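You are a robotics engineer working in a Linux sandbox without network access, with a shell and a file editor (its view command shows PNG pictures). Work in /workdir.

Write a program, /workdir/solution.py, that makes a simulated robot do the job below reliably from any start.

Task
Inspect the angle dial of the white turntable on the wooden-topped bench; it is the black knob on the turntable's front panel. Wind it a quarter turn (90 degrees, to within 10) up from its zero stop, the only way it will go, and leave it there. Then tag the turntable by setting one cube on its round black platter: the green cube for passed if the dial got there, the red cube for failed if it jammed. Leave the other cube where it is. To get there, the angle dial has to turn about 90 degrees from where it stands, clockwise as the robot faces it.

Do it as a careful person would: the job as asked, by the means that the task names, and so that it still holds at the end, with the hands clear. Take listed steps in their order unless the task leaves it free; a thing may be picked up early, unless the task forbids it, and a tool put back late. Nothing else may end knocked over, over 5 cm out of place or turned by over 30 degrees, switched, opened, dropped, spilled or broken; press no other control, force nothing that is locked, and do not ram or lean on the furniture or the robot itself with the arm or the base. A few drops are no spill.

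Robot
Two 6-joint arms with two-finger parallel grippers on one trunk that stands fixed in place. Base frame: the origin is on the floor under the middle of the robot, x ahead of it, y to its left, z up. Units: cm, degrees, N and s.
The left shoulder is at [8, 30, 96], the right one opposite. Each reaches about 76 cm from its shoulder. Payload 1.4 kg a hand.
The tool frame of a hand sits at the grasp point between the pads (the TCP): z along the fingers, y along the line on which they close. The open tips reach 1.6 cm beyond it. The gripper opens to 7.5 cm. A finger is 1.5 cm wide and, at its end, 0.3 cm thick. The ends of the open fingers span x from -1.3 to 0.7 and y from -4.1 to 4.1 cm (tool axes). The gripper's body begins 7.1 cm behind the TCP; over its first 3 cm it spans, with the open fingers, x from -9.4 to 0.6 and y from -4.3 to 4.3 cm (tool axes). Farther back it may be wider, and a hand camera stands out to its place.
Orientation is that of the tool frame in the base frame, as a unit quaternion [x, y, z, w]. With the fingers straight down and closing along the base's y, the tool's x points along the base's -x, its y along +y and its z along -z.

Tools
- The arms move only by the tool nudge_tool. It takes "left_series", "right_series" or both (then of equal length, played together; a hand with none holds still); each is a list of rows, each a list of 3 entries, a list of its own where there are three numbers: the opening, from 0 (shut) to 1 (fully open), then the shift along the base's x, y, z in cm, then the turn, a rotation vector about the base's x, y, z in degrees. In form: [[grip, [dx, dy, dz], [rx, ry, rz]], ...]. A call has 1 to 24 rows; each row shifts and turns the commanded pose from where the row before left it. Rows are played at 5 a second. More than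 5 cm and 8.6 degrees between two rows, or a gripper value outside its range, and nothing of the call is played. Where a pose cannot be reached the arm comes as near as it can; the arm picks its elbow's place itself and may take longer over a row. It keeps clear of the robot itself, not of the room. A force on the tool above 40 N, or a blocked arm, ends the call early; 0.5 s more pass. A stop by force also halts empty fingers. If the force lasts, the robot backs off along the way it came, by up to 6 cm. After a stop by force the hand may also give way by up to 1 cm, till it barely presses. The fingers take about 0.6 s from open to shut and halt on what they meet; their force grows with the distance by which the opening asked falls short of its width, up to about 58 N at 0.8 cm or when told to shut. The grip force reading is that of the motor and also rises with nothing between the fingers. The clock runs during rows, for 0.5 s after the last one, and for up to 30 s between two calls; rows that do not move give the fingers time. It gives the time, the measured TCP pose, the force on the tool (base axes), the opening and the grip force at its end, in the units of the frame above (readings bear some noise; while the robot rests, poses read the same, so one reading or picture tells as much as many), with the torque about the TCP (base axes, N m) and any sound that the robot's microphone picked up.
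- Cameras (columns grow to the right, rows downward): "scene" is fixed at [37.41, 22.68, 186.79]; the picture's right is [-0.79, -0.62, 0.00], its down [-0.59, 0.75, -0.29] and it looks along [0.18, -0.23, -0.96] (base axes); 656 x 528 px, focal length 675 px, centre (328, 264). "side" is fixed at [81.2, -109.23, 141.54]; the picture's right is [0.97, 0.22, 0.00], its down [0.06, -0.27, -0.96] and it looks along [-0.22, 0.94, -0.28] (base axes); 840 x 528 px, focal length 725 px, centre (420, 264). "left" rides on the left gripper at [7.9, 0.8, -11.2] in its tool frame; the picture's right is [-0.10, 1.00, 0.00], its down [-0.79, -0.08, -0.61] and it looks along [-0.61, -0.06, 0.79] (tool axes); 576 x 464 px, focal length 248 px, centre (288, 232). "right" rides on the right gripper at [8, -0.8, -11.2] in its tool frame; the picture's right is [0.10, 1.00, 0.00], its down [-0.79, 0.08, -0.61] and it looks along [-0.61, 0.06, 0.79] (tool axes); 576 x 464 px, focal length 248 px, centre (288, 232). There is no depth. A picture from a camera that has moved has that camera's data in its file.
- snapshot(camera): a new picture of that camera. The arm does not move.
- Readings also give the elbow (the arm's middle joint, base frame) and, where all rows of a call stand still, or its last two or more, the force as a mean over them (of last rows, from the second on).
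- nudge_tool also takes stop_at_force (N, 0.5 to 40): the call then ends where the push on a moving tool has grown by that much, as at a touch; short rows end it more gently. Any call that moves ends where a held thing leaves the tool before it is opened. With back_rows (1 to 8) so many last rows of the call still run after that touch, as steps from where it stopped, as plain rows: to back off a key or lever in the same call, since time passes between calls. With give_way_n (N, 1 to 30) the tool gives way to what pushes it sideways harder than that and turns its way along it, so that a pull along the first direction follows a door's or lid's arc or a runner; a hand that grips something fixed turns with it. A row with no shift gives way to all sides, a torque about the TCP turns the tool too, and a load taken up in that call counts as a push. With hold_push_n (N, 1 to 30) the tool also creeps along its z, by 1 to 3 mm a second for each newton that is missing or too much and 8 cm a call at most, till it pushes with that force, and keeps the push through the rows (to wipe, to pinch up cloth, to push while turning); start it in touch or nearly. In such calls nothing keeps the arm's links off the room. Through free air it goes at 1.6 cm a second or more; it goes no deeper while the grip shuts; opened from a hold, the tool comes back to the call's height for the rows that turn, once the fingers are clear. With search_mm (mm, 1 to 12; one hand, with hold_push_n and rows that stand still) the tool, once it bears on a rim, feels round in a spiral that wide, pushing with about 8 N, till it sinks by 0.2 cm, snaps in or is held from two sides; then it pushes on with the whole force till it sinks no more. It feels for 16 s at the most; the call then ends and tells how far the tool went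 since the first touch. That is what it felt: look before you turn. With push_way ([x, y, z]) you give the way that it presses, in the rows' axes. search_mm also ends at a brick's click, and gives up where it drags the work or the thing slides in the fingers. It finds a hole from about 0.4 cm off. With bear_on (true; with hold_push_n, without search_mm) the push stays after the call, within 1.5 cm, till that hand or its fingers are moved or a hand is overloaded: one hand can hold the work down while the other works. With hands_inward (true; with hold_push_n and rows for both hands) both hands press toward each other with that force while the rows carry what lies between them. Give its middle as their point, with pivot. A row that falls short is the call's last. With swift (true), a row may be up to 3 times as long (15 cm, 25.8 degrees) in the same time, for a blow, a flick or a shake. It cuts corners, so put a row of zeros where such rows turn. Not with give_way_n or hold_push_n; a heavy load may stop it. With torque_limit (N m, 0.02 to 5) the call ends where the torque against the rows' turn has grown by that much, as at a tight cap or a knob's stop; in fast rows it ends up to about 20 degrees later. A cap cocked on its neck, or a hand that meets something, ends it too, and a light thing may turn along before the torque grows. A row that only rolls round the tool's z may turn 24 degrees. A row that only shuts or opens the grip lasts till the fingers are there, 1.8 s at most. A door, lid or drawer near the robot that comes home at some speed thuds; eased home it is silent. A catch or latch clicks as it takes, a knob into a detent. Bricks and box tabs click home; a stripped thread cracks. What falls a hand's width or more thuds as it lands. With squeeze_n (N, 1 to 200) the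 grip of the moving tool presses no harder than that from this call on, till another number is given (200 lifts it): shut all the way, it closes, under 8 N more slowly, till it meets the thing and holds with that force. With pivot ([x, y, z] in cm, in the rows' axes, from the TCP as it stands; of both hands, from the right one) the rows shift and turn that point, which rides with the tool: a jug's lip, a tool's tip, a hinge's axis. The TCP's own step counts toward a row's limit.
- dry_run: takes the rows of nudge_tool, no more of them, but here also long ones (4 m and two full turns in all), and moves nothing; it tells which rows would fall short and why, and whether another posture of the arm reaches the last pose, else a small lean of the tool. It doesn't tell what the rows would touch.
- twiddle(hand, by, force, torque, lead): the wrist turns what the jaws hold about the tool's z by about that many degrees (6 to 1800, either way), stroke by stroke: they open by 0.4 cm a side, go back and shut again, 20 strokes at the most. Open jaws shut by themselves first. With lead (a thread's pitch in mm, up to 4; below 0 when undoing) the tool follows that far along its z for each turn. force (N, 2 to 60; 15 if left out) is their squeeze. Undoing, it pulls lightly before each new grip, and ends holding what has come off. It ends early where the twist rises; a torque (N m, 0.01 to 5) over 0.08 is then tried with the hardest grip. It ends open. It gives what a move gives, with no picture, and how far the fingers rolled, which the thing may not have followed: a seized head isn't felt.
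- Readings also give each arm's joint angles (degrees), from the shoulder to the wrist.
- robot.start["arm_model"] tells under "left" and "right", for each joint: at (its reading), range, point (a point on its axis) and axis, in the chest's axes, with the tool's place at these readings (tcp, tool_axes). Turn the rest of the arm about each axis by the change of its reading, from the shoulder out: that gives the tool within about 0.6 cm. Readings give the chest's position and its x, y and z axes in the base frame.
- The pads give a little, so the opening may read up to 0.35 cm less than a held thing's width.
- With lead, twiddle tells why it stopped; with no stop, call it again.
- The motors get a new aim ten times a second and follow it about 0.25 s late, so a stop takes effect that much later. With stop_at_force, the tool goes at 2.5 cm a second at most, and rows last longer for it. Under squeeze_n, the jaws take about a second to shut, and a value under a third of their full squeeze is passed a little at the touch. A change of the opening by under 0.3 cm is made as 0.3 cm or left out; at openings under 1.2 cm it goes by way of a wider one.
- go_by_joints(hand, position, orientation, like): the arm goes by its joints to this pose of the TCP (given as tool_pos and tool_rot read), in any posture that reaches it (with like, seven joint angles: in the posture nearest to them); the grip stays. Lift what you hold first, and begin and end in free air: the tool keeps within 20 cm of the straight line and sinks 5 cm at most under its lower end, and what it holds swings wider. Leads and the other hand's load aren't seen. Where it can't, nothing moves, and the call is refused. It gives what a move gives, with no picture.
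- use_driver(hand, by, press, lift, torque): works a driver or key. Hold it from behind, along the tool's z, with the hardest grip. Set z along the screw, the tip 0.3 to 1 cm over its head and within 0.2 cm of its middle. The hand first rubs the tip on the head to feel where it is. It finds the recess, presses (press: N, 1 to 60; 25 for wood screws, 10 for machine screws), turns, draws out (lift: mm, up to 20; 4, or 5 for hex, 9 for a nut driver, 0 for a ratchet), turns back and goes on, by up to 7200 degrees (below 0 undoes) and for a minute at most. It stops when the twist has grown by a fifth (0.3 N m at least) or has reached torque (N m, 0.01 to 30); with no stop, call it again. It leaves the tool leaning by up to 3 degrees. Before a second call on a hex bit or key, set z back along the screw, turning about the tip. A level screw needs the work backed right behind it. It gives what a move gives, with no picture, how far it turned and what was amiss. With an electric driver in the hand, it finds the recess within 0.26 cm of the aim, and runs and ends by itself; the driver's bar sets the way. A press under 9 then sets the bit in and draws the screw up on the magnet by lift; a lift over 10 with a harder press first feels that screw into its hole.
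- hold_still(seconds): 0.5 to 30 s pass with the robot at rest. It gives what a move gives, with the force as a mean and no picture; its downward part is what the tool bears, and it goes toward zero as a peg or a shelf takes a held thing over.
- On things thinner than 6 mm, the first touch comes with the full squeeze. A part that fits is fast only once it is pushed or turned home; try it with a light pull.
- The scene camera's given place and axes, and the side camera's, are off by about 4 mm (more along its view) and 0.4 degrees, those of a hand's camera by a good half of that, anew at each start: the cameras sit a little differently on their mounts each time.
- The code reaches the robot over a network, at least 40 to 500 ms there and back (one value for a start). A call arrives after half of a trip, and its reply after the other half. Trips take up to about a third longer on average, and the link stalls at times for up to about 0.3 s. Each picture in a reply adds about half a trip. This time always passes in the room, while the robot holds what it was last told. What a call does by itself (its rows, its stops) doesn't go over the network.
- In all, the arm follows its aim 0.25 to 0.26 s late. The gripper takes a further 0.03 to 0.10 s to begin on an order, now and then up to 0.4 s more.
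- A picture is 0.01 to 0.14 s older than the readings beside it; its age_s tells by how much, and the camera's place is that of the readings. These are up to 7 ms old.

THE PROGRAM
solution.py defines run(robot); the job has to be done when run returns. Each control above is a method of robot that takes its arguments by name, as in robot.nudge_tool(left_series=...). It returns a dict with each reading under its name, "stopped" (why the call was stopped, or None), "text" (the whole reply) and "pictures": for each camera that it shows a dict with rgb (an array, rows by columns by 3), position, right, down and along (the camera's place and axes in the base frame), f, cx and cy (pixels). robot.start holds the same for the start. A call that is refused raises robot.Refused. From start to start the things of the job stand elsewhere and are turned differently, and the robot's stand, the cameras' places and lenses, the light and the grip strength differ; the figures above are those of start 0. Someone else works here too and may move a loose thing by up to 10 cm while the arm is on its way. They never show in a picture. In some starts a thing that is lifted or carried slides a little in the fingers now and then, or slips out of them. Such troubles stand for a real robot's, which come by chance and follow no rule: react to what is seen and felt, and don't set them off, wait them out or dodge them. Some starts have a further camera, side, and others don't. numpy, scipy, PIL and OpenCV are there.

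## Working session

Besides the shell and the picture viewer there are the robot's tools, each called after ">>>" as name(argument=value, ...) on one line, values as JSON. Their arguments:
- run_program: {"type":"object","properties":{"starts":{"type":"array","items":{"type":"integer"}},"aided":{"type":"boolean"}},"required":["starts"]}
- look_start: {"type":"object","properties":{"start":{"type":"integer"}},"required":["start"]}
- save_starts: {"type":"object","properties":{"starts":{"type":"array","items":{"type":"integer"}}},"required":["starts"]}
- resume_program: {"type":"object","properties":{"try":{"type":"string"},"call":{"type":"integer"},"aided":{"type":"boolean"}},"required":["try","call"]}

Start 0 reads:
t: 0.0
left_tool_pos: [39.65, 30.09, 88.48]
left_tool_rot: [0.003, 1.0, 0.004, -0.001]
left_ft_force: [0.0, -0.3, -0.8]
left_ft_torque: [0.05, 0.0, -0.02]
left_gripper_width: 7.5
left_finger_force: 0.2
left_joint angles: [0.1, 26.8, 0.0, 93.3, 60.1, 90.4, -0.2]
left_elbow: [19.89, 29.99, 119.59]
right_tool_pos: [39.76, -29.74, 88.4]
right_tool_rot: [-0.004, 1.0, 0.003, 0.001]
right_ft_force: [-0.7, 0.6, 0.3]
right_ft_torque: [-0.04, 0.01, 0.0]
right_gripper_width: 7.5
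right_finger_force: 0.2
right_joint angles: [0.3, 26.8, 0.0, 93.3, 59.8, 89.6, -0.2]
right_elbow: [19.9, -29.88, 119.6]
chest position: [-0.0, -0.0, 96.01]
chest axes: [[1.0, 0.0, 0.0], [0.0, 1.0, 0.0], [0.0, 0.0, 1.0]]
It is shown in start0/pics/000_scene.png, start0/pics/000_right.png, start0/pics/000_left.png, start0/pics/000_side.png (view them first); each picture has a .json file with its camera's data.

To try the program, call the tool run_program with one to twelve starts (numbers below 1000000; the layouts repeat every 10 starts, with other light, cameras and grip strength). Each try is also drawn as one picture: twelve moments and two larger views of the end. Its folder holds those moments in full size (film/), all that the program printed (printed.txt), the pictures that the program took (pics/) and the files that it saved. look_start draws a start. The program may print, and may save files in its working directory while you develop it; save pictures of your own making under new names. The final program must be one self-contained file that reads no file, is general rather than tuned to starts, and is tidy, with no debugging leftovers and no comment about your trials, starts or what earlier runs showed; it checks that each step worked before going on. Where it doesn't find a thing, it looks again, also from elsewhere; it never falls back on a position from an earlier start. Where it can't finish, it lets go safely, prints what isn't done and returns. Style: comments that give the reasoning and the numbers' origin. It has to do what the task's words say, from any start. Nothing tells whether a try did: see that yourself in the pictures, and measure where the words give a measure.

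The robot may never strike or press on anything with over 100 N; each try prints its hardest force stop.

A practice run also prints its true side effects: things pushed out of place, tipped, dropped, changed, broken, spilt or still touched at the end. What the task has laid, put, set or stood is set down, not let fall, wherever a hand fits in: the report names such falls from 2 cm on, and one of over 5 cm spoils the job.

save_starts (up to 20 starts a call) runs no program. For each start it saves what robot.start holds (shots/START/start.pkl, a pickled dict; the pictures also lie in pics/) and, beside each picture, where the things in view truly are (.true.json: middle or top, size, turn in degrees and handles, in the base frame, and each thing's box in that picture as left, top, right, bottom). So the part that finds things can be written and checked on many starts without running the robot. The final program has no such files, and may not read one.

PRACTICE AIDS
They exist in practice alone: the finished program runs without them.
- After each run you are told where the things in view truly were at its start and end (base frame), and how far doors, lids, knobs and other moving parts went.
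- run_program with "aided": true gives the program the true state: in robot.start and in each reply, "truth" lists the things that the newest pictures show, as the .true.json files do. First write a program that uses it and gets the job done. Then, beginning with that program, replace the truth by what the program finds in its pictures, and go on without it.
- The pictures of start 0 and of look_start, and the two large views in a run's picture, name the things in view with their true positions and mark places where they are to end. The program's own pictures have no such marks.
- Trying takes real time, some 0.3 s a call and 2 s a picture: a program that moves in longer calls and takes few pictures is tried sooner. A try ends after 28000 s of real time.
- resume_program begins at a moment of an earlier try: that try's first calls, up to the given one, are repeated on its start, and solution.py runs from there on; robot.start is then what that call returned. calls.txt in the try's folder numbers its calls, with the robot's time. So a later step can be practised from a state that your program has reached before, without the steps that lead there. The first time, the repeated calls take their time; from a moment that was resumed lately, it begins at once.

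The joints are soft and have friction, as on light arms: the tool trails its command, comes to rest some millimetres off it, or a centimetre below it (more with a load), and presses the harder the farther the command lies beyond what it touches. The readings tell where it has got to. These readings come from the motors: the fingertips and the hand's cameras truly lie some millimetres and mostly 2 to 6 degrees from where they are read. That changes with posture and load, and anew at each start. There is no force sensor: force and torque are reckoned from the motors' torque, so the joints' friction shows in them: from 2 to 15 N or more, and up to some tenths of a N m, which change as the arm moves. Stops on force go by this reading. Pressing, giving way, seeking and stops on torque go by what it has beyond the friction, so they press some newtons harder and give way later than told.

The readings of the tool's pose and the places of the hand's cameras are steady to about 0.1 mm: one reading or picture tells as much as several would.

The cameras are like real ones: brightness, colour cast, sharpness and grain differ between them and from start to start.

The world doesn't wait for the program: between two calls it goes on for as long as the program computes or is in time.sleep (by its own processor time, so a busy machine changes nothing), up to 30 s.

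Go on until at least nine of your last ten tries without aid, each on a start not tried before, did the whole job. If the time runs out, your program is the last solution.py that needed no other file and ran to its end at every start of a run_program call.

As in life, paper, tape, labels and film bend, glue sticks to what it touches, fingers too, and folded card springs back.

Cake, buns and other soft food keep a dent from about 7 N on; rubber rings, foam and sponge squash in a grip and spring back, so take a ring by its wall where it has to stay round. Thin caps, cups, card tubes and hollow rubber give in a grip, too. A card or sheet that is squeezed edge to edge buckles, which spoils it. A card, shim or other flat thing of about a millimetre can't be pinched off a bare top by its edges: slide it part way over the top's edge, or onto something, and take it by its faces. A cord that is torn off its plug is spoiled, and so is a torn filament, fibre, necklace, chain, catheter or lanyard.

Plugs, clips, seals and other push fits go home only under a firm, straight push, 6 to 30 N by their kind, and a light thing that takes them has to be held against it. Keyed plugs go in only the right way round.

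```bash
cd /workdir; ls -laR . | head -50; for f in start0/pics/*.json; do echo $f; cat $f; echo; done; nproc; free -g; python3 --version
```

```text
.:
total 16
drwxr-xr-x  4 agent agent 4096 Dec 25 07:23 .
drwxr-xr-x 22 root  root  4096 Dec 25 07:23 ..
drwxr-xr-x  2 agent agent 4096 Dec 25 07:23 pics
drwxr-xr-x  3 agent agent 4096 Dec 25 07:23 start0

./pics:
total 8
drwxr-xr-x 2 agent agent 4096 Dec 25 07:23 .
drwxr-xr-x 4 agent agent 4096 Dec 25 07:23 ..

./start0:
total 12
drwxr-xr-x 3 agent agent 4096 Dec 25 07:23 .
drwxr-xr-x 4 agent agent 4096 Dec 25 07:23 ..
drwxr-xr-x 2 agent agent 4096 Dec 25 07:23 pics

./start0/pics:
total 1672
drwxr-xr-x 2 agent agent   4096 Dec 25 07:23 .
drwxr-xr-x 3 agent agent   4096 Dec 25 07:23 ..
-rw-r--r-- 1 agent agent    195 Jan  1  1970 000_left.json
-rw-r--r-- 1 agent agent 349727 Jan  1  1970 000_left.png
-rw-r--r-- 1 agent agent    194 Jan  1  1970 000_right.json
-rw-r--r-- 1 agent agent 347850 Jan  1  1970 000_right.png
-rw-r--r-- 1 agent agent    194 Jan  1  1970 000_scene.json
-rw-r--r-- 1 agent agent 447791 Jan  1  1970 000_scene.png
-rw-r--r-- 1 agent agent    196 Jan  1  1970 000_side.json
-rw-r--r-- 1 agent agent 533755 Jan  1  1970 000_side.png
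start0/pics/000_left.json
{"position": [31.73, 30.8, 99.67], "right": [0.1018, 0.9948, 0.0049], "down": [0.7876, -0.0836, 0.6106], "along": [0.6078, -0.0584, -0.7919], "f": 247.8, "cx": 288.0, "cy": 232.0, "age_s": 0.042}
start0/pics/000_right.json
{"position": [31.71, -30.74, 99.49], "right": [-0.1071, 0.9942, 0.0055], "down": [0.7853, 0.0811, 0.6139], "along": [0.6098, 0.07, -0.7894], "f": 247.8, "cx": 288.0, "cy": 232.0, "age_s": 0.026}
start0/pics/000_scene.json
{"position": [37.41, 22.68, 186.79], "right": [-0.785, -0.6195, 0.0], "down": [-0.593, 0.7514, -0.2892], "along": [0.1792, -0.227, -0.9573], "f": 674.6, "cx": 328.0, "cy": 264.0, "age_s": 0.097}
start0/pics/000_side.json
{"position": [81.2, -109.23, 141.54], "right": [0.9744, 0.2247, 0.0], "down": [0.0632, -0.2742, -0.9596], "along": [-0.2156, 0.9351, -0.2814], "f": 725.3, "cx": 420.0, "cy": 264.0, "age_s": 0.061}
2
               total        used        free      shared  buff/cache   available
Mem:               3           0           3           0           0           3
Swap:              0           0           0
Python 3.13.15
```

View /workdir/start0/pics/000_scene.png

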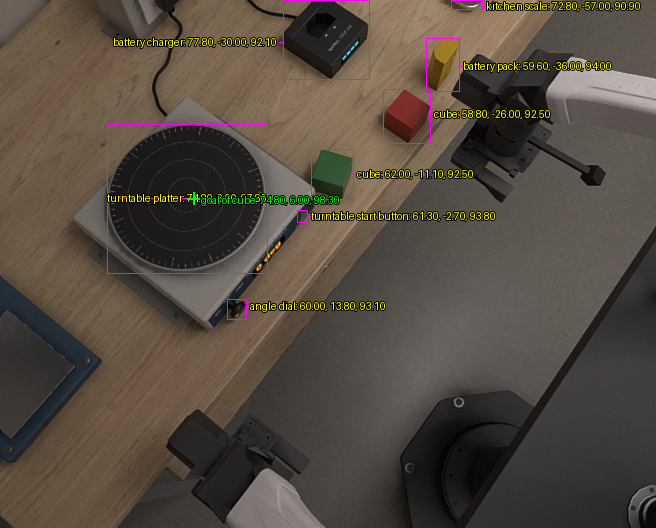

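View /workdir/start0/pics/000_right.png

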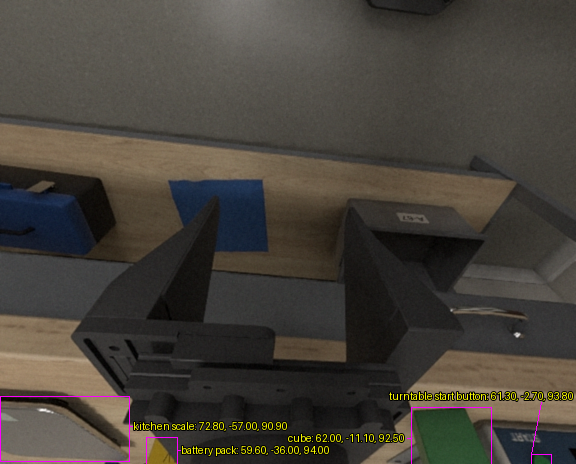

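View /workdir/start0/pics/000_left.png

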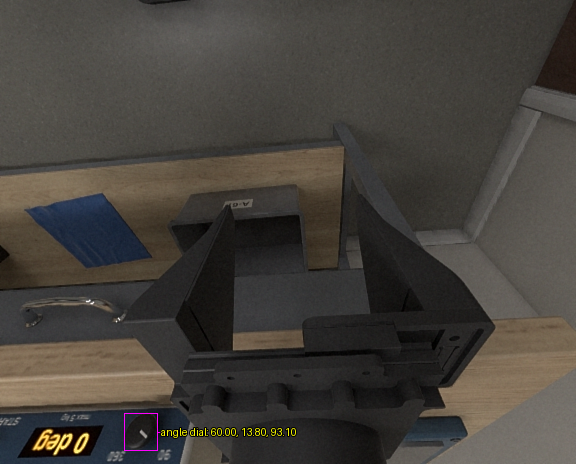

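View /workdir/start0/pics/000_side.png

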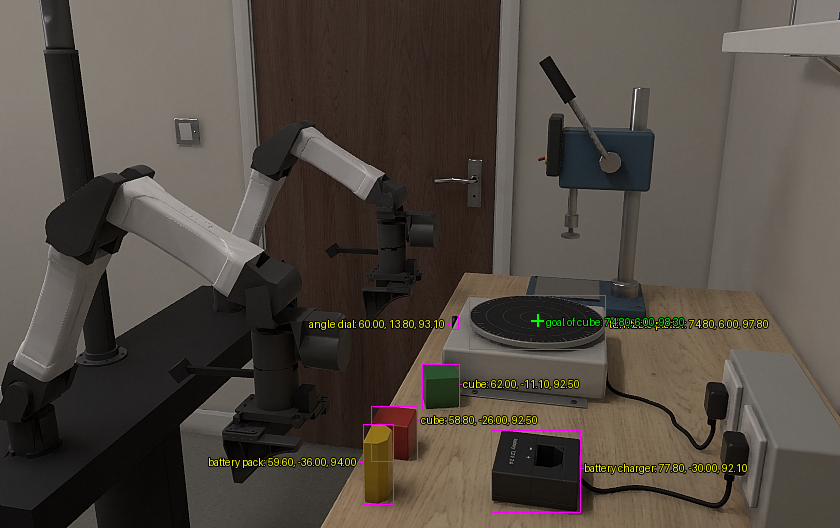

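>>> save_starts(starts=[0,1,2,3,4,5,6,7,8,9,10,11,12,13,14,15,16,17,18,19])

```text
shots/0: start.pkl, pics/000_scene.true.json, pics/000_right.true.json, pics/000_left.true.json, pics/000_side.true.json
shots/1: start.pkl, pics/000_scene.true.json, pics/000_right.true.json, pics/000_left.true.json, pics/000_side.true.json
shots/2: start.pkl, pics/000_scene.true.json, pics/000_right.true.json, pics/000_left.true.json, pics/000_side.true.json
shots/3: start.pkl, pics/000_scene.true.json, pics/000_right.true.json, pics/000_left.true.json, pics/000_side.true.json
shots/4: start.pkl, pics/000_scene.true.json, pics/000_right.true.json, pics/000_left.true.json, pics/000_side.true.json
shots/5: start.pkl, pics/000_scene.true.json, pics/000_right.true.json, pics/000_left.true.json, pics/000_side.true.json
shots/6: start.pkl, pics/000_scene.true.json, pics/000_right.true.json, pics/000_left.true.json, pics/000_side.true.json
shots/7: start.pkl, pics/000_scene.true.json, pics/000_right.true.json, pics/000_left.true.json, pics/000_side.true.json
shots/8: start.pkl, pics/000_scene.true.json, pics/000_right.true.json, pics/000_left.true.json, pics/000_side.true.json
shots/9: start.pkl, pics/000_scene.true.json, pics/000_right.true.json, pics/000_left.true.json, pics/000_side.true.json
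shots/10: start.pkl, pics/000_scene.true.json, pics/000_right.true.json, pics/000_left.true.json, pics/000_side.true.json
shots/11: start.pkl, pics/000_scene.true.json, pics/000_right.true.json, pics/000_left.true.json, pics/000_side.true.json
shots/12: start.pkl, pics/000_scene.true.json, pics/000_right.true.json, pics/000_left.true.json, pics/000_side.true.json
shots/13: start.pkl, pics/000_scene.true.json, pics/000_right.true.json, pics/000_left.true.json, pics/000_side.true.json
shots/14: start.pkl, pics/000_scene.true.json, pics/000_right.true.json, pics/000_left.true.json, pics/000_side.true.json
shots/15: start.pkl, pics/000_scene.true.json, pics/000_right.true.json, pics/000_left.true.json, pics/000_side.true.json
shots/16: start.pkl, pics/000_scene.true.json, pics/000_right.true.json, pics/000_left.true.json, pics/000_side.true.json
shots/17: start.pkl, pics/000_scene.true.json, pics/000_right.true.json, pics/000_left.true.json, pics/000_side.true.json
shots/18: start.pkl, pics/000_scene.true.json, pics/000_right.true.json, pics/000_left.true.json, pics/000_side.true.json
shots/19: start.pkl, pics/000_scene.true.json, pics/000_right.true.json, pics/000_left.true.json, pics/000_side.true.json
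```

```bash
cd /workdir; ls -R shots/0 shots/1; cat shots/0/pics/000_scene.true.json; echo; python3 -c "
import pickle
s=pickle.load(open('shots/0/start.pkl','rb'))
for k,v in s.items():
    if k=='pictures':
        for c,p in v.items(): print(c,{a:(b if a!='rgb' else b.shape) for a,b in p.items()})
    else: print(k,':',v)
"; pip list 2>/dev/null
```

```text
shots/0:
pics
start.pkl

shots/0/pics:
000_left.json
000_left.png
000_left.true.json
000_right.json
000_right.png
000_right.true.json
000_scene.json
000_scene.png
000_scene.true.json
000_side.json
000_side.png
000_side.true.json

shots/1:
pics
start.pkl

shots/1/pics:
000_left.json
000_left.png
000_left.true.json
000_right.json
000_right.png
000_right.true.json
000_scene.json
000_scene.png
000_scene.true.json
000_side.json
000_side.png
000_side.true.json
{"time_s": 0.0, "things": [{"name": "angle dial", "centre": [60.0, 13.8, 93.1], "handles": [[59.6, 13.8, 93.1]], "moves": "turns", "axis": [1.0, 0.0, 0.0], "pivot": [61.2, 13.8, 93.1], "now": -0.0, "shut_open": [0.0, 120.0], "box": [227, 299, 246, 319]}, {"name": "cube", "centre": [62.0, -11.1, 92.5], "size": [5.0, 5.0, 5.0], "yaw": 20.0, "tilt": 0, "foot_top_z": [90.0, 95.0], "box": [311, 149, 353, 199]}, {"name": "turntable top", "top": [74.8, 6.0, 98.3], "size": [14.0, 14.0], "yaw": -180.0}, {"name": "cube", "centre": [58.8, -26.0, 92.5], "size": [5.0, 5.0, 5.0], "yaw": -180.0, "tilt": 0, "foot_top_z": [90.0, 95.0], "box": [383, 89, 430, 143]}, {"name": "battery pack", "centre": [59.6, -36.0, 94.0], "size": [4.4, 2.7, 8.0], "yaw": -87.0, "tilt": 0, "foot_top_z": [90.0, 98.0], "box": [426, 38, 459, 91]}, {"name": "turntable start button", "centre": [61.3, -2.7, 93.8], "handles": [[60.9, -2.7, 93.8]], "moves": "slides", "axis": [1.0, 0.0, 0.0], "now": -0.0, "shut_open":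 [0.0, 0.2], "box": [297, 210, 307, 222]}, {"name": "battery charger", "centre": [77.8, -30.0, 92.1], "size": [10.0, 10.0, 4.2], "yaw": -90.0, "tilt": 0, "foot_top_z": [90.0, 94.2], "box": [283, 0, 369, 79]}, {"name": "kitchen scale", "centre": [72.8, -57.0, 90.9], "size": [17.0, 22.0, 1.8], "yaw": -88.0, "tilt": 0, "foot_top_z": [90.0, 91.8], "box": [451, 0, 482, 9]}, {"name": "turntable platter", "centre": [74.8, 6.0, 97.8], "moves": "turns", "axis": [0.0, 0.0, 1.0], "pivot": [74.8, 6.0, 97.4], "now": 0.0, "shut_open": [0.0, 360.0], "box": [107, 124, 267, 273]}]}
stopped : None
text : t: 0.0
left_tool_pos: [39.65, 30.09, 88.48]
left_tool_rot: [0.003, 1.0, 0.004, -0.001]
left_ft_force: [0.0, -0.3, -0.8]
left_ft_torque: [0.05, 0.0, -0.02]
left_gripper_width: 7.5
left_finger_force: 0.2
left_joint angles: [0.1, 26.8, 0.0, 93.3, 60.1, 90.4, -0.2]
left_elbow: [19.89, 29.99, 119.59]
right_tool_pos: [39.76, -29.74, 88.4]
right_tool_rot: [-0.004, 1.0, 0.003, 0.001]
right_ft_force: [-0.7, 0.6, 0.3]
right_ft_torque: [-0.04, 0.01, 0.0]
right_gripper_width: 7.5
right_finger_force: 0.2
right_joint angles: [0.3, 26.8, 0.0, 93.3, 59.8, 89.6, -0.2]
right_elbow: [19.9, -29.88, 119.6]
chest position: [-0.0, -0.0, 96.01]
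chest axes: [[1.0, 0.0, 0.0], [0.0, 1.0, 0.0], [0.0, 0.0, 1.0]]
t : 0.0
left_tool_pos : [39.65, 30.09, 88.48]
left_tool_rot : [0.003, 1.0, 0.004, -0.001]
left_ft_force : [0.0, -0.3, -0.8]
left_ft_torque : [0.05, 0.0, -0.02]
left_gripper_width : 7.5
left_finger_force : 0.2
left_joint angles : [0.1, 26.8, 0.0, 93.3, 60.1, 90.4, -0.2]
left_elbow : [19.89, 29.99, 119.59]
right_tool_pos : [39.76, -29.74, 88.4]
right_tool_rot : [-0.004, 1.0, 0.003, 0.001]
right_ft_force : [-0.7, 0.6, 0.3]
right_ft_torque : [-0.04, 0.01, 0.0]
right_gripper_width : 7.5
right_finger_force : 0.2
right_joint angles : [0.3, 26.8, 0.0, 93.3, 59.8, 89.6, -0.2]
right_elbow : [19.9, -29.88, 119.6]
chest position : [-0.0, -0.0, 96.01]
chest axes : [[1.0, 0.0, 0.0], [0.0, 1.0, 0.0], [0.0, 0.0, 1.0]]
scene {'position': array([ 37.41,  22.68, 186.79]), 'right': array([-0.785 , -0.6195,  0.    ]), 'down': array([-0.593 ,  0.7514, -0.2892]), 'along': array([ 0.1792, -0.227 , -0.9573]), 'f': 674.6, 'cx': 328.0, 'cy': 264.0, 'age_s': 0.097, 'rgb': (528, 656, 3)}
right {'position': array([ 31.71, -30.74,  99.49]), 'right': array([-0.1071,  0.9942,  0.0055]), 'down': array([0.7853, 0.0811, 0.6139]), 'along': array([ 0.6098,  0.07  , -0.7894]), 'f': 247.8, 'cx': 288.0, 'cy': 232.0, 'age_s': 0.026, 'rgb': (464, 576, 3)}
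left {'position': array([31.73, 30.8 , 99.67]), 'right': array([0.1018, 0.9948, 0.0049]), 'down': array([ 0.7876, -0.0836,  0.6106]), 'along': array([ 0.6078, -0.0584, -0.7919]), 'f': 247.8, 'cx': 288.0, 'cy': 232.0, 'age_s': 0.042, 'rgb': (464, 576, 3)}
side {'position': array([  81.2 , -109.23,  141.54]), 'right': array([0.9744, 0.2247, 0.    ]), 'down': array([ 0.0632, -0.2742, -0.9596]), 'along': array([-0.2156,  0.9351, -0.2814]), 'f': 725.3, 'cx': 420.0, 'cy': 264.0, 'age_s': 0.061, 'rgb': (528, 840, 3)}
arm_model : {'left': {'at': [0.07, 26.78, 0.0, 93.27, 60.06, 90.37, -0.21], 'range': [[-148.0, 173.0], [-88.0, 118.0], [0.0, 0.0], [2.0, 175.0], [-88.0, 88.0], [2.0, 178.0], [-118.0, 118.0]], 'point': [[6.0, 30.0, -4.09], [8.0, 29.99, 0.0], [8.0, 29.99, 0.0], [19.9, 29.98, 23.57], [44.11, 29.95, 16.49], [48.04, 29.95, 9.09], [44.09, 29.97, 5.56]], 'axis': [[0.0, 0.0, -1.0], [0.0013, 1.0, 0.0], [0.0, 0.0, 0.0], [0.0013, 1.0, 0.0], [0.0013, 1.0, 0.0], [1.0, -0.0013, -0.0019], [0.0019, -0.0064, 1.0]], 'slides': [False, False, False, False, False, False, False], 'tcp': [39.66, 30.08, -7.53], 'tool_axes': [[-1.0, 0.005, 0.002], [0.005, 1.0, 0.0064], [-0.0019, 0.0064, -1.0]]}, 'right': {'at': [0.26, 26.8, 0.0, 93.33, 59.77, 89.59, -0.25], 'range': [[-148.0, 173.0], [-88.0, 118.0], [0.0, 0.0], [2.0, 175.0], [-88.0, 88.0], [2.0, 178.0], [-118.0, 118.0]], 'point': [[6.0, -30.0, -4.09], [8.0, -29.99, 0.0], [8.0, -29.99, 0.0], [19.9, -29.93, 23.56], [44.11, -29.82, 16.45], [48.07, -29.81, 9.06], [44.12, -29.8, 5.52]], 'axis': [[0.0, 0.0, 1.0], [-0.0046, 1.0, 0.0], [0.0, 0.0, 0.0], [-0.0046, 1.0, 0.0], [-0.0046, 1.0, 0.0], [-1.0, -0.0046, -0.0017], [0.0016, 0.0071, -1.0]], 'slides': [False, False, False, False, False, False, False], 'tcp': [39.75, -29.74, -7.58], 'tool_axes':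 [[-1.0, -0.0089, -0.0017], [-0.0089, 0.9999, 0.0071], [0.0016, 0.0071, -1.0]]}}
```

```bash
cd /workdir; cat > util.py <<'E'
import pickle, json, numpy as np, glob, os
from PIL import Image
def load(i): return pickle.load(open(f'/workdir/shots/{i}/start.pkl','rb'))
def truth(i):
    out={}
    for f in sorted(glob.glob(f'/workdir/shots/{i}/pics/*.true.json')):
        for t in json.load(open(f))['things']:
            k=t['name']+str(t.get('centre',t.get('top')))
            out.setdefault(k,t)
    return list(out.values())
def sheet(ims,cols,path,scale=1):
    w=max(i.shape[1] for i in ims);h=max(i.shape[0] for i in ims)
    rows=(len(ims)+cols-1)//cols
    S=np.zeros((rows*h,cols*w,3),np.uint8)
    for k,i in enumerate(ims):
        S[k//cols*h:k//cols*h+i.shape[0],k%cols*w:k%cols*w+i.shape[1]]=i
    im=Image.fromarray(S)
    if scale!=1: im=im.resize((int(im.width*scale),int(im.height*scale)),Image.LANCZOS)
    im.save(path)
E
python3 -c "
from util import *
for i in range(20):
    s=load(i)
    print(i,list(s['pictures']),s['left_tool_pos'],s['right_tool_pos'],s['chest position'],s['pictures']['scene']['position'],s['pictures']['scene']['f'],s['pictures']['left']['f'])
    if i<11:
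      for t in truth(i):
        print('    ',{k:v for k,v in t.items() if k not in('box','handles','tilt','moves')})
os.makedirs('v',exist_ok=True)
sheet([load(i)['pictures']['scene']['rgb'] for i in range(6)],3,'v/a.png')
sheet([load(i)['pictures']['scene']['rgb'] for i in range(6,12)],3,'v/b.png')
"
```

```text
0 ['scene', 'right', 'left', 'side'] [39.65, 30.09, 88.48] [39.76, -29.74, 88.4] [-0.0, -0.0, 96.01] [ 37.41  22.68 186.79] 674.6 247.8
     {'name': 'angle dial', 'centre': [60.0, 13.8, 93.1], 'axis': [1.0, 0.0, 0.0], 'pivot': [61.2, 13.8, 93.1], 'now': -0.0, 'shut_open': [0.0, 120.0]}
     {'name': 'cube', 'centre': [62.0, -11.1, 92.5], 'size': [5.0, 5.0, 5.0], 'yaw': 20.0, 'foot_top_z': [90.0, 95.0]}
     {'name': 'turntable top', 'top': [74.8, 6.0, 98.3], 'size': [14.0, 14.0], 'yaw': -180.0}
     {'name': 'cube', 'centre': [58.8, -26.0, 92.5], 'size': [5.0, 5.0, 5.0], 'yaw': -180.0, 'foot_top_z': [90.0, 95.0]}
     {'name': 'battery pack', 'centre': [59.6, -36.0, 94.0], 'size': [4.4, 2.7, 8.0], 'yaw': -87.0, 'foot_top_z': [90.0, 98.0]}
     {'name': 'turntable start button', 'centre': [61.3, -2.7, 93.8], 'axis': [1.0, 0.0, 0.0], 'now': -0.0, 'shut_open': [0.0, 0.2]}
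     {'name': 'battery charger', 'centre': [77.8, -30.0, 92.1], 'size': [10.0, 10.0, 4.2], 'yaw': -90.0, 'foot_top_z': [90.0, 94.2]}
     {'name': 'kitchen scale', 'centre': [72.8, -57.0, 90.9], 'size': [17.0, 22.0, 1.8], 'yaw': -88.0, 'foot_top_z': [90.0, 91.8]}
     {'name': 'turntable platter', 'centre': [74.8, 6.0, 97.8], 'axis': [0.0, 0.0, 1.0], 'pivot': [74.8, 6.0, 97.4], 'now': 0.0, 'shut_open': [0.0, 360.0]}
1 ['scene', 'right', 'left', 'side'] [39.91, 30.04, 88.54] [15.72, -53.77, 98.04] [0.0, 0.02, 96.0] [ 53.41 -42.51 207.11] 671.4 247.8
     {'name': 'angle dial', 'centre': [48.6, -36.2, 93.1], 'axis': [0.71, -0.71, 0.0], 'pivot': [49.5, -37.1, 93.1], 'now': -0.0, 'shut_open': [0.0, 120.0]}
     {'name': 'cube', 'centre': [32.1, -62.2, 92.5], 'size': [5.0, 5.0, 5.0], 'yaw': 111.0, 'foot_top_z': [90.0, 95.0]}
     {'name': 'turntable top', 'top': [53.6, -52.2, 98.3], 'size': [14.0, 14.0], 'yaw': 135.0}
     {'name': 'cube', 'centre': [19.7, -68.0, 92.5], 'size': [5.0, 5.0, 5.0], 'yaw': 135.0, 'foot_top_z': [90.0, 95.0]}
     {'name': 'turntable start button', 'centre': [37.9, -48.8, 93.8], 'axis': [0.71, -0.71, 0.0], 'now': -0.0, 'shut_open': [0.0, 0.2]}
     {'name': 'battery pack', 'centre': [13.2, -75.6, 94.0], 'size': [4.4, 2.7, 8.0], 'yaw': -132.0, 'foot_top_z': [90.0, 98.0]}
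     {'name': 'battery charger', 'centre': [30.3, -79.8, 92.1], 'size': [10.0, 10.0, 4.2], 'yaw': -135.0, 'foot_top_z': [90.0, 94.2]}
     {'name': 'turntable platter', 'centre': [53.6, -52.2, 97.8], 'axis': [0.0, 0.0, 1.0], 'pivot': [53.6, -52.2, 97.4], 'now': 0.0, 'shut_open': [0.0, 360.0]}
     {'name': 'left instrument bench drawer', 'centre': [47.6, -57.6, 77.7], 'axis': [-0.71, 0.71, 0.0], 'now': 0.0, 'shut_open': [0.0, 41.5]}
     {'name': 'kitchen scale', 'centre': [7.6, -95.3, 90.9], 'size': [17.0, 22.0, 1.8], 'yaw': -133.0, 'foot_top_z': [90.0, 91.8]}
     {'name': 'battery charger cord', 'centre': [40.8, -89.9, 90.9], 'corners': [[33.9, -83.4, 91.5], [45.3, -95.4, 92.4], [45.4, -95.4, 93.2], [33.9, -83.4, 91.5]], 'top_z': 94.6}
2 ['scene', 'right', 'left', 'side'] [39.32, 29.95, 89.06] [30.65, -30.01, 88.44] [-0.0, -0.0, 96.02] [ 18.55  -8.51 187.14] 610.5 247.8
     {'name': 'angle dial', 'centre': [50.0, 8.8, 93.1], 'axis': [1.0, 0.0, 0.0], 'pivot': [51.2, 8.8, 93.1], 'now': -0.0, 'shut_open': [0.0, 120.0]}
     {'name': 'cube', 'centre': [56.4, -17.9, 92.5], 'size': [5.0, 5.0, 5.0], 'yaw': 159.0, 'foot_top_z': [90.0, 95.0]}
     {'name': 'turntable top', 'top': [64.8, 1.0, 98.3], 'size': [14.0, 14.0], 'yaw': -180.0}
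     {'name': 'cube', 'centre': [52.0, -27.0, 92.5], 'size': [5.0, 5.0, 5.0], 'yaw': -180.0, 'foot_top_z': [90.0, 95.0]}
     {'name': 'battery pack', 'centre': [52.8, -37.0, 94.0], 'size': [4.4, 2.7, 8.0], 'yaw': -87.0, 'foot_top_z': [90.0, 98.0]}
     {'name': 'turntable start button', 'centre': [51.3, -7.7, 93.8], 'axis': [1.0, 0.0, 0.0], 'now': -0.0, 'shut_open': [0.0, 0.2]}
     {'name': 'battery charger', 'centre': [67.8, -35.0, 92.1], 'size': [10.0, 10.0, 4.2], 'yaw': -90.0, 'foot_top_z': [90.0, 94.2]}
     {'name': 'force probe', 'centre': [69.2, 35.0, 113.0], 'axis': [0.0, 0.0, -1.0], 'now': -0.0, 'shut_open': [0.0, 10.0]}
     {'name': 'force gauge switch', 'centre': [62.8, 37.2, 119.6], 'axis': [0.0, 1.0, 0.0], 'pivot': [63.8, 37.2, 119.9], 'now': -18.0, 'shut_open': [-18.0, 18.0]}
     {'name': 'zero button', 'centre': [63.8, 32.9, 119.9], 'axis': [1.0, 0.0, 0.0], 'now': -0.0, 'shut_open': [0.0, 0.2]}
     {'name': 'turntable platter', 'centre': [64.8, 1.0, 97.8], 'axis': [0.0, 0.0, 1.0], 'pivot': [64.8, 1.0, 97.4], 'now': 0.0, 'shut_open': [0.0, 360.0]}
     {'name': 'left instrument bench drawer', 'centre': [64.4, -7.1, 77.7], 'axis': [-1.0, 0.0, 0.0], 'now': 0.0, 'shut_open': [0.0, 41.5]}
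3 ['scene', 'right', 'left', 'side'] [39.81, 29.71, 88.58] [39.91, -30.31, 88.43] [0.0, -0.01, 96.01] [ 29.94  -9.23 187.82] 615.3 247.8
     {'name': 'angle dial', 'centre': [60.0, 13.8, 93.1], 'axis': [1.0, 0.0, 0.0], 'pivot': [61.2, 13.8, 93.1], 'now': -0.0, 'shut_open': [0.0, 120.0]}
     {'name': 'cube', 'centre': [62.3, -16.3, 92.5], 'size': [5.0, 5.0, 5.0], 'yaw': 100.0, 'foot_top_z': [90.0, 95.0]}
     {'name': 'turntable top', 'top': [74.8, 6.0, 98.3], 'size': [14.0, 14.0], 'yaw': -180.0}
     {'name': 'cube', 'centre': [58.8, -26.0, 92.5], 'size': [5.0, 5.0, 5.0], 'yaw': -180.0, 'foot_top_z': [90.0, 95.0]}
     {'name': 'battery pack', 'centre': [59.6, -36.0, 94.0], 'size': [4.4, 2.7, 8.0], 'yaw': -87.0, 'foot_top_z': [90.0, 98.0]}
     {'name': 'turntable start button', 'centre': [61.3, -2.7, 93.8], 'axis': [1.0, 0.0, 0.0], 'now': -0.0, 'shut_open': [0.0, 0.2]}
     {'name': 'battery charger', 'centre': [77.8, -30.0, 92.1], 'size': [10.0, 10.0, 4.2], 'yaw': -90.0, 'foot_top_z': [90.0, 94.2]}
     {'name': 'kitchen scale', 'centre': [72.8, -57.0, 90.9], 'size': [17.0, 22.0, 1.8], 'yaw': -88.0, 'foot_top_z': [90.0, 91.8]}
     {'name': 'turntable platter', 'centre': [74.8, 6.0, 97.8], 'axis': [0.0, 0.0, 1.0], 'pivot': [74.8, 6.0, 97.4], 'now': 0.0, 'shut_open': [0.0, 360.0]}
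4 ['scene', 'right', 'left', 'side'] [39.95, 30.08, 88.55] [30.74, -30.02, 88.49] [0.01, -0.0, 96.02] [ 22.75  -6.65 224.36] 725.3 247.8
     {'name': 'angle dial', 'centre': [50.0, 8.8, 93.1], 'axis': [1.0, 0.0, 0.0], 'pivot': [51.2, 8.8, 93.1], 'now': -0.0, 'shut_open': [0.0, 120.0]}
     {'name': 'cube', 'centre': [56.4, -20.2, 92.5], 'size': [5.0, 5.0, 5.0], 'yaw': 128.0, 'foot_top_z': [90.0, 95.0]}
     {'name': 'turntable top', 'top': [64.8, 1.0, 98.3], 'size': [14.0, 14.0], 'yaw': -180.0}
     {'name': 'cube', 'centre': [52.0, -27.7, 92.5], 'size': [5.0, 5.0, 5.0], 'yaw': -180.0, 'foot_top_z': [90.0, 95.0]}
     {'name': 'battery pack', 'centre': [52.8, -37.7, 94.0], 'size': [4.4, 2.7, 8.0], 'yaw': -87.0, 'foot_top_z': [90.0, 98.0]}
     {'name': 'turntable start button', 'centre': [51.3, -7.7, 93.8], 'axis': [1.0, 0.0, 0.0], 'now': -0.0, 'shut_open': [0.0, 0.2]}
     {'name': 'battery charger', 'centre': [67.8, -35.0, 92.1], 'size': [10.0, 10.0, 4.2], 'yaw': -90.0, 'foot_top_z': [90.0, 94.2]}
     {'name': 'force probe', 'centre': [69.2, 35.0, 113.0], 'axis': [0.0, 0.0, -1.0], 'now': -0.0, 'shut_open': [0.0, 10.0]}
     {'name': 'force gauge switch', 'centre': [62.8, 37.2, 119.6], 'axis': [0.0, 1.0, 0.0], 'pivot': [63.8, 37.2, 119.9], 'now': -18.0, 'shut_open': [-18.0, 18.0]}
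     {'name': 'zero button', 'centre': [63.8, 32.9, 119.9], 'axis': [1.0, 0.0, 0.0], 'now': -0.0, 'shut_open': [0.0, 0.2]}
     {'name': 'turntable platter', 'centre': [64.8, 1.0, 97.8], 'axis': [0.0, 0.0, 1.0], 'pivot': [64.8, 1.0, 97.4], 'now': 0.0, 'shut_open': [0.0, 360.0]}
     {'name': 'left instrument bench drawer', 'centre': [64.4, -7.1, 77.7], 'axis': [-1.0, 0.0, 0.0], 'now': 0.0, 'shut_open': [0.0, 41.5]}
5 ['scene', 'right', 'left', 'side'] [39.46, 30.05, 88.73] [30.61, -30.01, 88.46] [0.02, -0.0, 96.02] [ 58.57 -39.68 201.41] 725.3 247.8
     {'name': 'angle dial', 'centre': [48.6, -29.1, 93.1], 'axis': [0.71, -0.71, 0.0], 'pivot': [49.5, -30.0, 93.1], 'now': -0.0, 'shut_open': [0.0, 120.0]}
     {'name': 'cube', 'centre': [34.2, -54.0, 92.5], 'size': [5.0, 5.0, 5.0], 'yaw': -82.0, 'foot_top_z': [90.0, 95.0]}
     {'name': 'turntable top', 'top': [53.6, -45.1, 98.3], 'size': [14.0, 14.0], 'yaw': 135.0}
     {'name': 'turntable start button', 'centre': [37.9, -41.7, 93.8], 'axis': [0.71, -0.71, 0.0], 'now': -0.0, 'shut_open': [0.0, 0.2]}
     {'name': 'left instrument bench drawer', 'centre': [47.6, -50.6, 77.7], 'axis': [-0.71, 0.71, 0.0], 'now': 0.0, 'shut_open': [0.0, 41.5]}
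     {'name': 'cube', 'centre': [19.4, -56.2, 92.5], 'size': [5.0, 5.0, 5.0], 'yaw': 135.0, 'foot_top_z': [90.0, 95.0]}
     {'name': 'turntable platter', 'centre': [53.6, -45.1, 97.8], 'axis': [0.0, 0.0, 1.0], 'pivot': [53.6, -45.1, 97.4], 'now': 0.0, 'shut_open': [0.0, 360.0]}
     {'name': 'battery pack', 'centre': [12.9, -63.9, 94.0], 'size': [4.4, 2.7, 8.0], 'yaw': -132.0, 'foot_top_z': [90.0, 98.0]}
     {'name': 'battery charger', 'centre': [30.3, -72.7, 92.1], 'size': [10.0, 10.0, 4.2], 'yaw': -135.0, 'foot_top_z': [90.0, 94.2]}
6 ['scene', 'right', 'left', 'side'] [39.85, 30.21, 88.6] [39.47, -30.35, 88.42] [-0.02, -0.01, 96.0] [ 43.9   -6.86 191.  ] 562.9 247.8
     {'name': 'angle dial', 'centre': [60.0, 3.8, 93.1], 'axis': [1.0, 0.0, 0.0], 'pivot': [61.2, 3.8, 93.1], 'now': -0.0, 'shut_open': [0.0, 120.0]}
     {'name': 'cube', 'centre': [64.8, -26.1, 92.5], 'size': [5.0, 5.0, 5.0], 'yaw': -20.0, 'foot_top_z': [90.0, 95.0]}
     {'name': 'turntable top', 'top': [74.8, -4.0, 98.3], 'size': [14.0, 14.0], 'yaw': -180.0}
     {'name': 'cube', 'centre': [62.0, -41.9, 92.5], 'size': [5.0, 5.0, 5.0], 'yaw': -180.0, 'foot_top_z': [90.0, 95.0]}
     {'name': 'turntable start button', 'centre': [61.3, -12.7, 93.8], 'axis': [1.0, 0.0, 0.0], 'now': -0.0, 'shut_open': [0.0, 0.2]}
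     {'name': 'battery pack', 'centre': [62.8, -51.9, 94.0], 'size': [4.4, 2.7, 8.0], 'yaw': -87.0, 'foot_top_z': [90.0, 98.0]}
     {'name': 'battery charger', 'centre': [77.8, -40.0, 92.1], 'size': [10.0, 10.0, 4.2], 'yaw': -90.0, 'foot_top_z': [90.0, 94.2]}
     {'name': 'left instrument bench drawer', 'centre': [74.4, -12.1, 77.7], 'axis': [-1.0, 0.0, 0.0], 'now': 0.0, 'shut_open': [0.0, 41.5]}
7 ['scene', 'right', 'left', 'side'] [39.75, 30.07, 88.55] [30.71, -30.05, 88.45] [-0.01, 0.01, 96.01] [ 15.55  -4.97 186.53] 585.0 247.8
     {'name': 'angle dial', 'centre': [50.0, 13.8, 93.1], 'axis': [1.0, 0.0, 0.0], 'pivot': [51.2, 13.8, 93.1], 'now': -0.0, 'shut_open': [0.0, 120.0]}
     {'name': 'cube', 'centre': [52.6, -16.3, 92.5], 'size': [5.0, 5.0, 5.0], 'yaw': -102.0, 'foot_top_z': [90.0, 95.0]}
     {'name': 'turntable top', 'top': [64.8, 6.0, 98.3], 'size': [14.0, 14.0], 'yaw': -180.0}
     {'name': 'cube', 'centre': [48.2, -26.0, 92.5], 'size': [5.0, 5.0, 5.0], 'yaw': -180.0, 'foot_top_z': [90.0, 95.0]}
     {'name': 'battery pack', 'centre': [49.0, -36.0, 94.0], 'size': [4.4, 2.7, 8.0], 'yaw': -87.0, 'foot_top_z': [90.0, 98.0]}
     {'name': 'turntable start button', 'centre': [51.3, -2.7, 93.8], 'axis': [1.0, 0.0, 0.0], 'now': -0.0, 'shut_open': [0.0, 0.2]}
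     {'name': 'turntable platter', 'centre': [64.8, 6.0, 97.8], 'axis': [0.0, 0.0, 1.0], 'pivot': [64.8, 6.0, 97.4], 'now': 0.0, 'shut_open': [0.0, 360.0]}
     {'name': 'battery charger', 'centre': [67.8, -30.0, 92.1], 'size': [10.0, 10.0, 4.2], 'yaw': -90.0, 'foot_top_z': [90.0, 94.2]}
     {'name': 'force probe', 'centre': [69.2, 40.0, 113.0], 'axis': [0.0, 0.0, -1.0], 'now': -0.0, 'shut_open': [0.0, 10.0]}
     {'name': 'zero button', 'centre': [63.8, 37.9, 119.9], 'axis': [1.0, 0.0, 0.0], 'now': -0.0, 'shut_open': [0.0, 0.2]}
     {'name': 'force gauge switch', 'centre': [62.8, 42.2, 119.6], 'axis': [0.0, 1.0, 0.0], 'pivot': [63.8, 42.2, 119.9], 'now': -18.0, 'shut_open': [-18.0, 18.0]}
     {'name': 'left instrument bench drawer', 'centre': [64.4, -2.1, 77.7], 'axis': [-1.0, 0.0, 0.0], 'now': 0.0, 'shut_open': [0.0, 41.5]}
     {'name': 'kitchen scale', 'centre': [62.8, -57.0, 90.9], 'size': [17.0, 22.0, 1.8], 'yaw': -88.0, 'foot_top_z': [90.0, 91.8]}
8 ['scene', 'right', 'left', 'side'] [39.65, 30.12, 88.56] [39.8, -30.1, 88.47] [0.0, 0.01, 96.01] [ 45.26  -8.09 190.78] 644.7 247.8
     {'name': 'angle dial', 'centre': [60.0, 13.8, 93.1], 'axis': [1.0, 0.0, 0.0], 'pivot': [61.2, 13.8, 93.1], 'now': -0.0, 'shut_open': [0.0, 120.0]}
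     {'name': 'cube', 'centre': [62.2, -16.0, 92.5], 'size': [5.0, 5.0, 5.0], 'yaw': 160.0, 'foot_top_z': [90.0, 95.0]}
     {'name': 'turntable top', 'top': [74.8, 6.0, 98.3], 'size': [14.0, 14.0], 'yaw': -180.0}
     {'name': 'cube', 'centre': [59.7, -26.0, 92.5], 'size': [5.0, 5.0, 5.0], 'yaw': -180.0, 'foot_top_z': [90.0, 95.0]}
     {'name': 'battery pack', 'centre': [60.5, -36.0, 94.0], 'size': [4.4, 2.7, 8.0], 'yaw': -87.0, 'foot_top_z': [90.0, 98.0]}
     {'name': 'turntable start button', 'centre': [61.3, -2.7, 93.8], 'axis': [1.0, 0.0, 0.0], 'now': -0.0, 'shut_open': [0.0, 0.2]}
     {'name': 'battery charger', 'centre': [77.8, -30.0, 92.1], 'size': [10.0, 10.0, 4.2], 'yaw': -90.0, 'foot_top_z': [90.0, 94.2]}
     {'name': 'kitchen scale', 'centre': [72.8, -57.0, 90.9], 'size': [17.0, 22.0, 1.8], 'yaw': -88.0, 'foot_top_z': [90.0, 91.8]}
     {'name': 'turntable platter', 'centre': [74.8, 6.0, 97.8], 'axis': [0.0, 0.0, 1.0], 'pivot': [74.8, 6.0, 97.4], 'now': 0.0, 'shut_open': [0.0, 360.0]}
9 ['scene', 'right', 'left', 'side'] [39.8, 30.11, 88.54] [39.75, -30.08, 88.45] [-0.01, 0.0, 96.01] [ 31.65  -9.79 188.26] 608.2 247.8
     {'name': 'angle dial', 'centre': [60.0, 13.8, 93.1], 'axis': [1.0, 0.0, 0.0], 'pivot': [61.2, 13.8, 93.1], 'now': -0.0, 'shut_open': [0.0, 120.0]}
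     {'name': 'cube', 'centre': [64.1, -17.5, 92.5], 'size': [5.0, 5.0, 5.0], 'yaw': 53.0, 'foot_top_z': [90.0, 95.0]}
     {'name': 'turntable top', 'top': [74.8, 6.0, 98.3], 'size': [14.0, 14.0], 'yaw': -180.0}
     {'name': 'cube', 'centre': [62.0, -28.5, 92.5], 'size': [5.0, 5.0, 5.0], 'yaw': -180.0, 'foot_top_z': [90.0, 95.0]}
     {'name': 'battery pack', 'centre': [62.8, -38.5, 94.0], 'size': [4.4, 2.7, 8.0], 'yaw': -87.0, 'foot_top_z': [90.0, 98.0]}
     {'name': 'turntable start button', 'centre': [61.3, -2.7, 93.8], 'axis': [1.0, 0.0, 0.0], 'now': -0.0, 'shut_open': [0.0, 0.2]}
     {'name': 'battery charger', 'centre': [77.8, -30.0, 92.1], 'size': [10.0, 10.0, 4.2], 'yaw': -90.0, 'foot_top_z': [90.0, 94.2]}
     {'name': 'kitchen scale', 'centre': [72.8, -57.0, 90.9], 'size': [17.0, 22.0, 1.8], 'yaw': -88.0, 'foot_top_z': [90.0, 91.8]}
     {'name': 'turntable platter', 'centre': [74.8, 6.0, 97.8], 'axis': [0.0, 0.0, 1.0], 'pivot': [74.8, 6.0, 97.4], 'now': 0.0, 'shut_open': [0.0, 360.0]}
10 ['scene', 'right', 'left', 'side'] [39.67, 30.06, 88.46] [39.74, -30.27, 88.42] [-0.01, 0.0, 96.02] [ 52.06 -19.79 189.22] 725.3 247.8
     {'name': 'angle dial', 'centre': [60.0, 13.8, 93.1], 'axis': [1.0, 0.0, 0.0], 'pivot': [61.2, 13.8, 93.1], 'now': -0.0, 'shut_open': [0.0, 120.0]}
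     {'name': 'cube', 'centre': [62.0, -11.1, 92.5], 'size': [5.0, 5.0, 5.0], 'yaw': 20.0, 'foot_top_z': [90.0, 95.0]}
     {'name': 'turntable top', 'top': [74.8, 6.0, 98.3], 'size': [14.0, 14.0], 'yaw': -180.0}
     {'name': 'cube', 'centre': [58.8, -26.0, 92.5], 'size': [5.0, 5.0, 5.0], 'yaw': -180.0, 'foot_top_z': [90.0, 95.0]}
     {'name': 'battery pack', 'centre': [59.6, -36.0, 94.0], 'size': [4.4, 2.7, 8.0], 'yaw': -87.0, 'foot_top_z': [90.0, 98.0]}
     {'name': 'turntable start button', 'centre': [61.3, -2.7, 93.8], 'axis': [1.0, 0.0, 0.0], 'now': -0.0, 'shut_open': [0.0, 0.2]}
     {'name': 'battery charger', 'centre': [77.8, -30.0, 92.1], 'size': [10.0, 10.0, 4.2], 'yaw': -90.0, 'foot_top_z': [90.0, 94.2]}
     {'name': 'kitchen scale', 'centre': [72.8, -57.0, 90.9], 'size': [17.0, 22.0, 1.8], 'yaw': -88.0, 'foot_top_z': [90.0, 91.8]}
     {'name': 'turntable platter', 'centre': [74.8, 6.0, 97.8], 'axis': [0.0, 0.0, 1.0], 'pivot': [74.8, 6.0, 97.4], 'now': 0.0, 'shut_open': [0.0, 360.0]}
11 ['scene', 'right', 'left', 'side'] [39.9, 30.06, 88.53] [15.71, -53.75, 98.04] [0.0, 0.0, 96.0] [ 36.14  -8.82 208.88] 448.4 247.8
12 ['scene', 'right', 'left', 'side'] [39.3, 30.12, 88.93] [30.66, -30.01, 88.46] [-0.0, 0.0, 96.01] [ 11.2   10.5  184.37] 552.7 247.8
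13 ['scene', 'right', 'left', 'side'] [39.74, 29.89, 88.69] [39.96, -29.97, 88.55] [-0.01, -0.0, 96.01] [ 21.99 -13.46 184.4 ] 591.4 247.8
14 ['scene', 'right', 'left', 'side'] [40.02, 29.79, 88.57] [30.71, -30.01, 88.48] [-0.02, 0.0, 96.0] [ 49.69 -27.73 185.95] 725.3 247.8
15 ['scene', 'right', 'left', 'side'] [39.4, 30.29, 88.64] [30.62, -30.02, 88.44] [-0.0, -0.0, 95.99] [  6.35  -7.86 198.85] 618.9 247.8
16 ['scene', 'right', 'left', 'side'] [39.76, 29.93, 88.53] [39.46, -29.83, 88.43] [0.0, 0.0, 95.98] [ 48.68 -26.91 186.72] 704.5 247.8
17 ['scene', 'right', 'left', 'side'] [39.75, 30.07, 88.54] [30.7, -30.03, 88.46] [-0.02, -0.0, 96.0] [ 30.46 -10.73 189.56] 725.3 247.8
18 ['scene', 'right', 'left', 'side'] [39.63, 30.07, 88.52] [39.81, -29.71, 88.43] [-0.01, -0.02, 96.01] [ 29.52   2.28 224.03] 725.3 247.8
19 ['scene', 'right', 'left', 'side'] [39.82, 29.97, 88.52] [39.77, -30.09, 88.42] [-0.0, -0.0, 96.0] [ 27.45   2.67 187.52] 541.5 247.8
```

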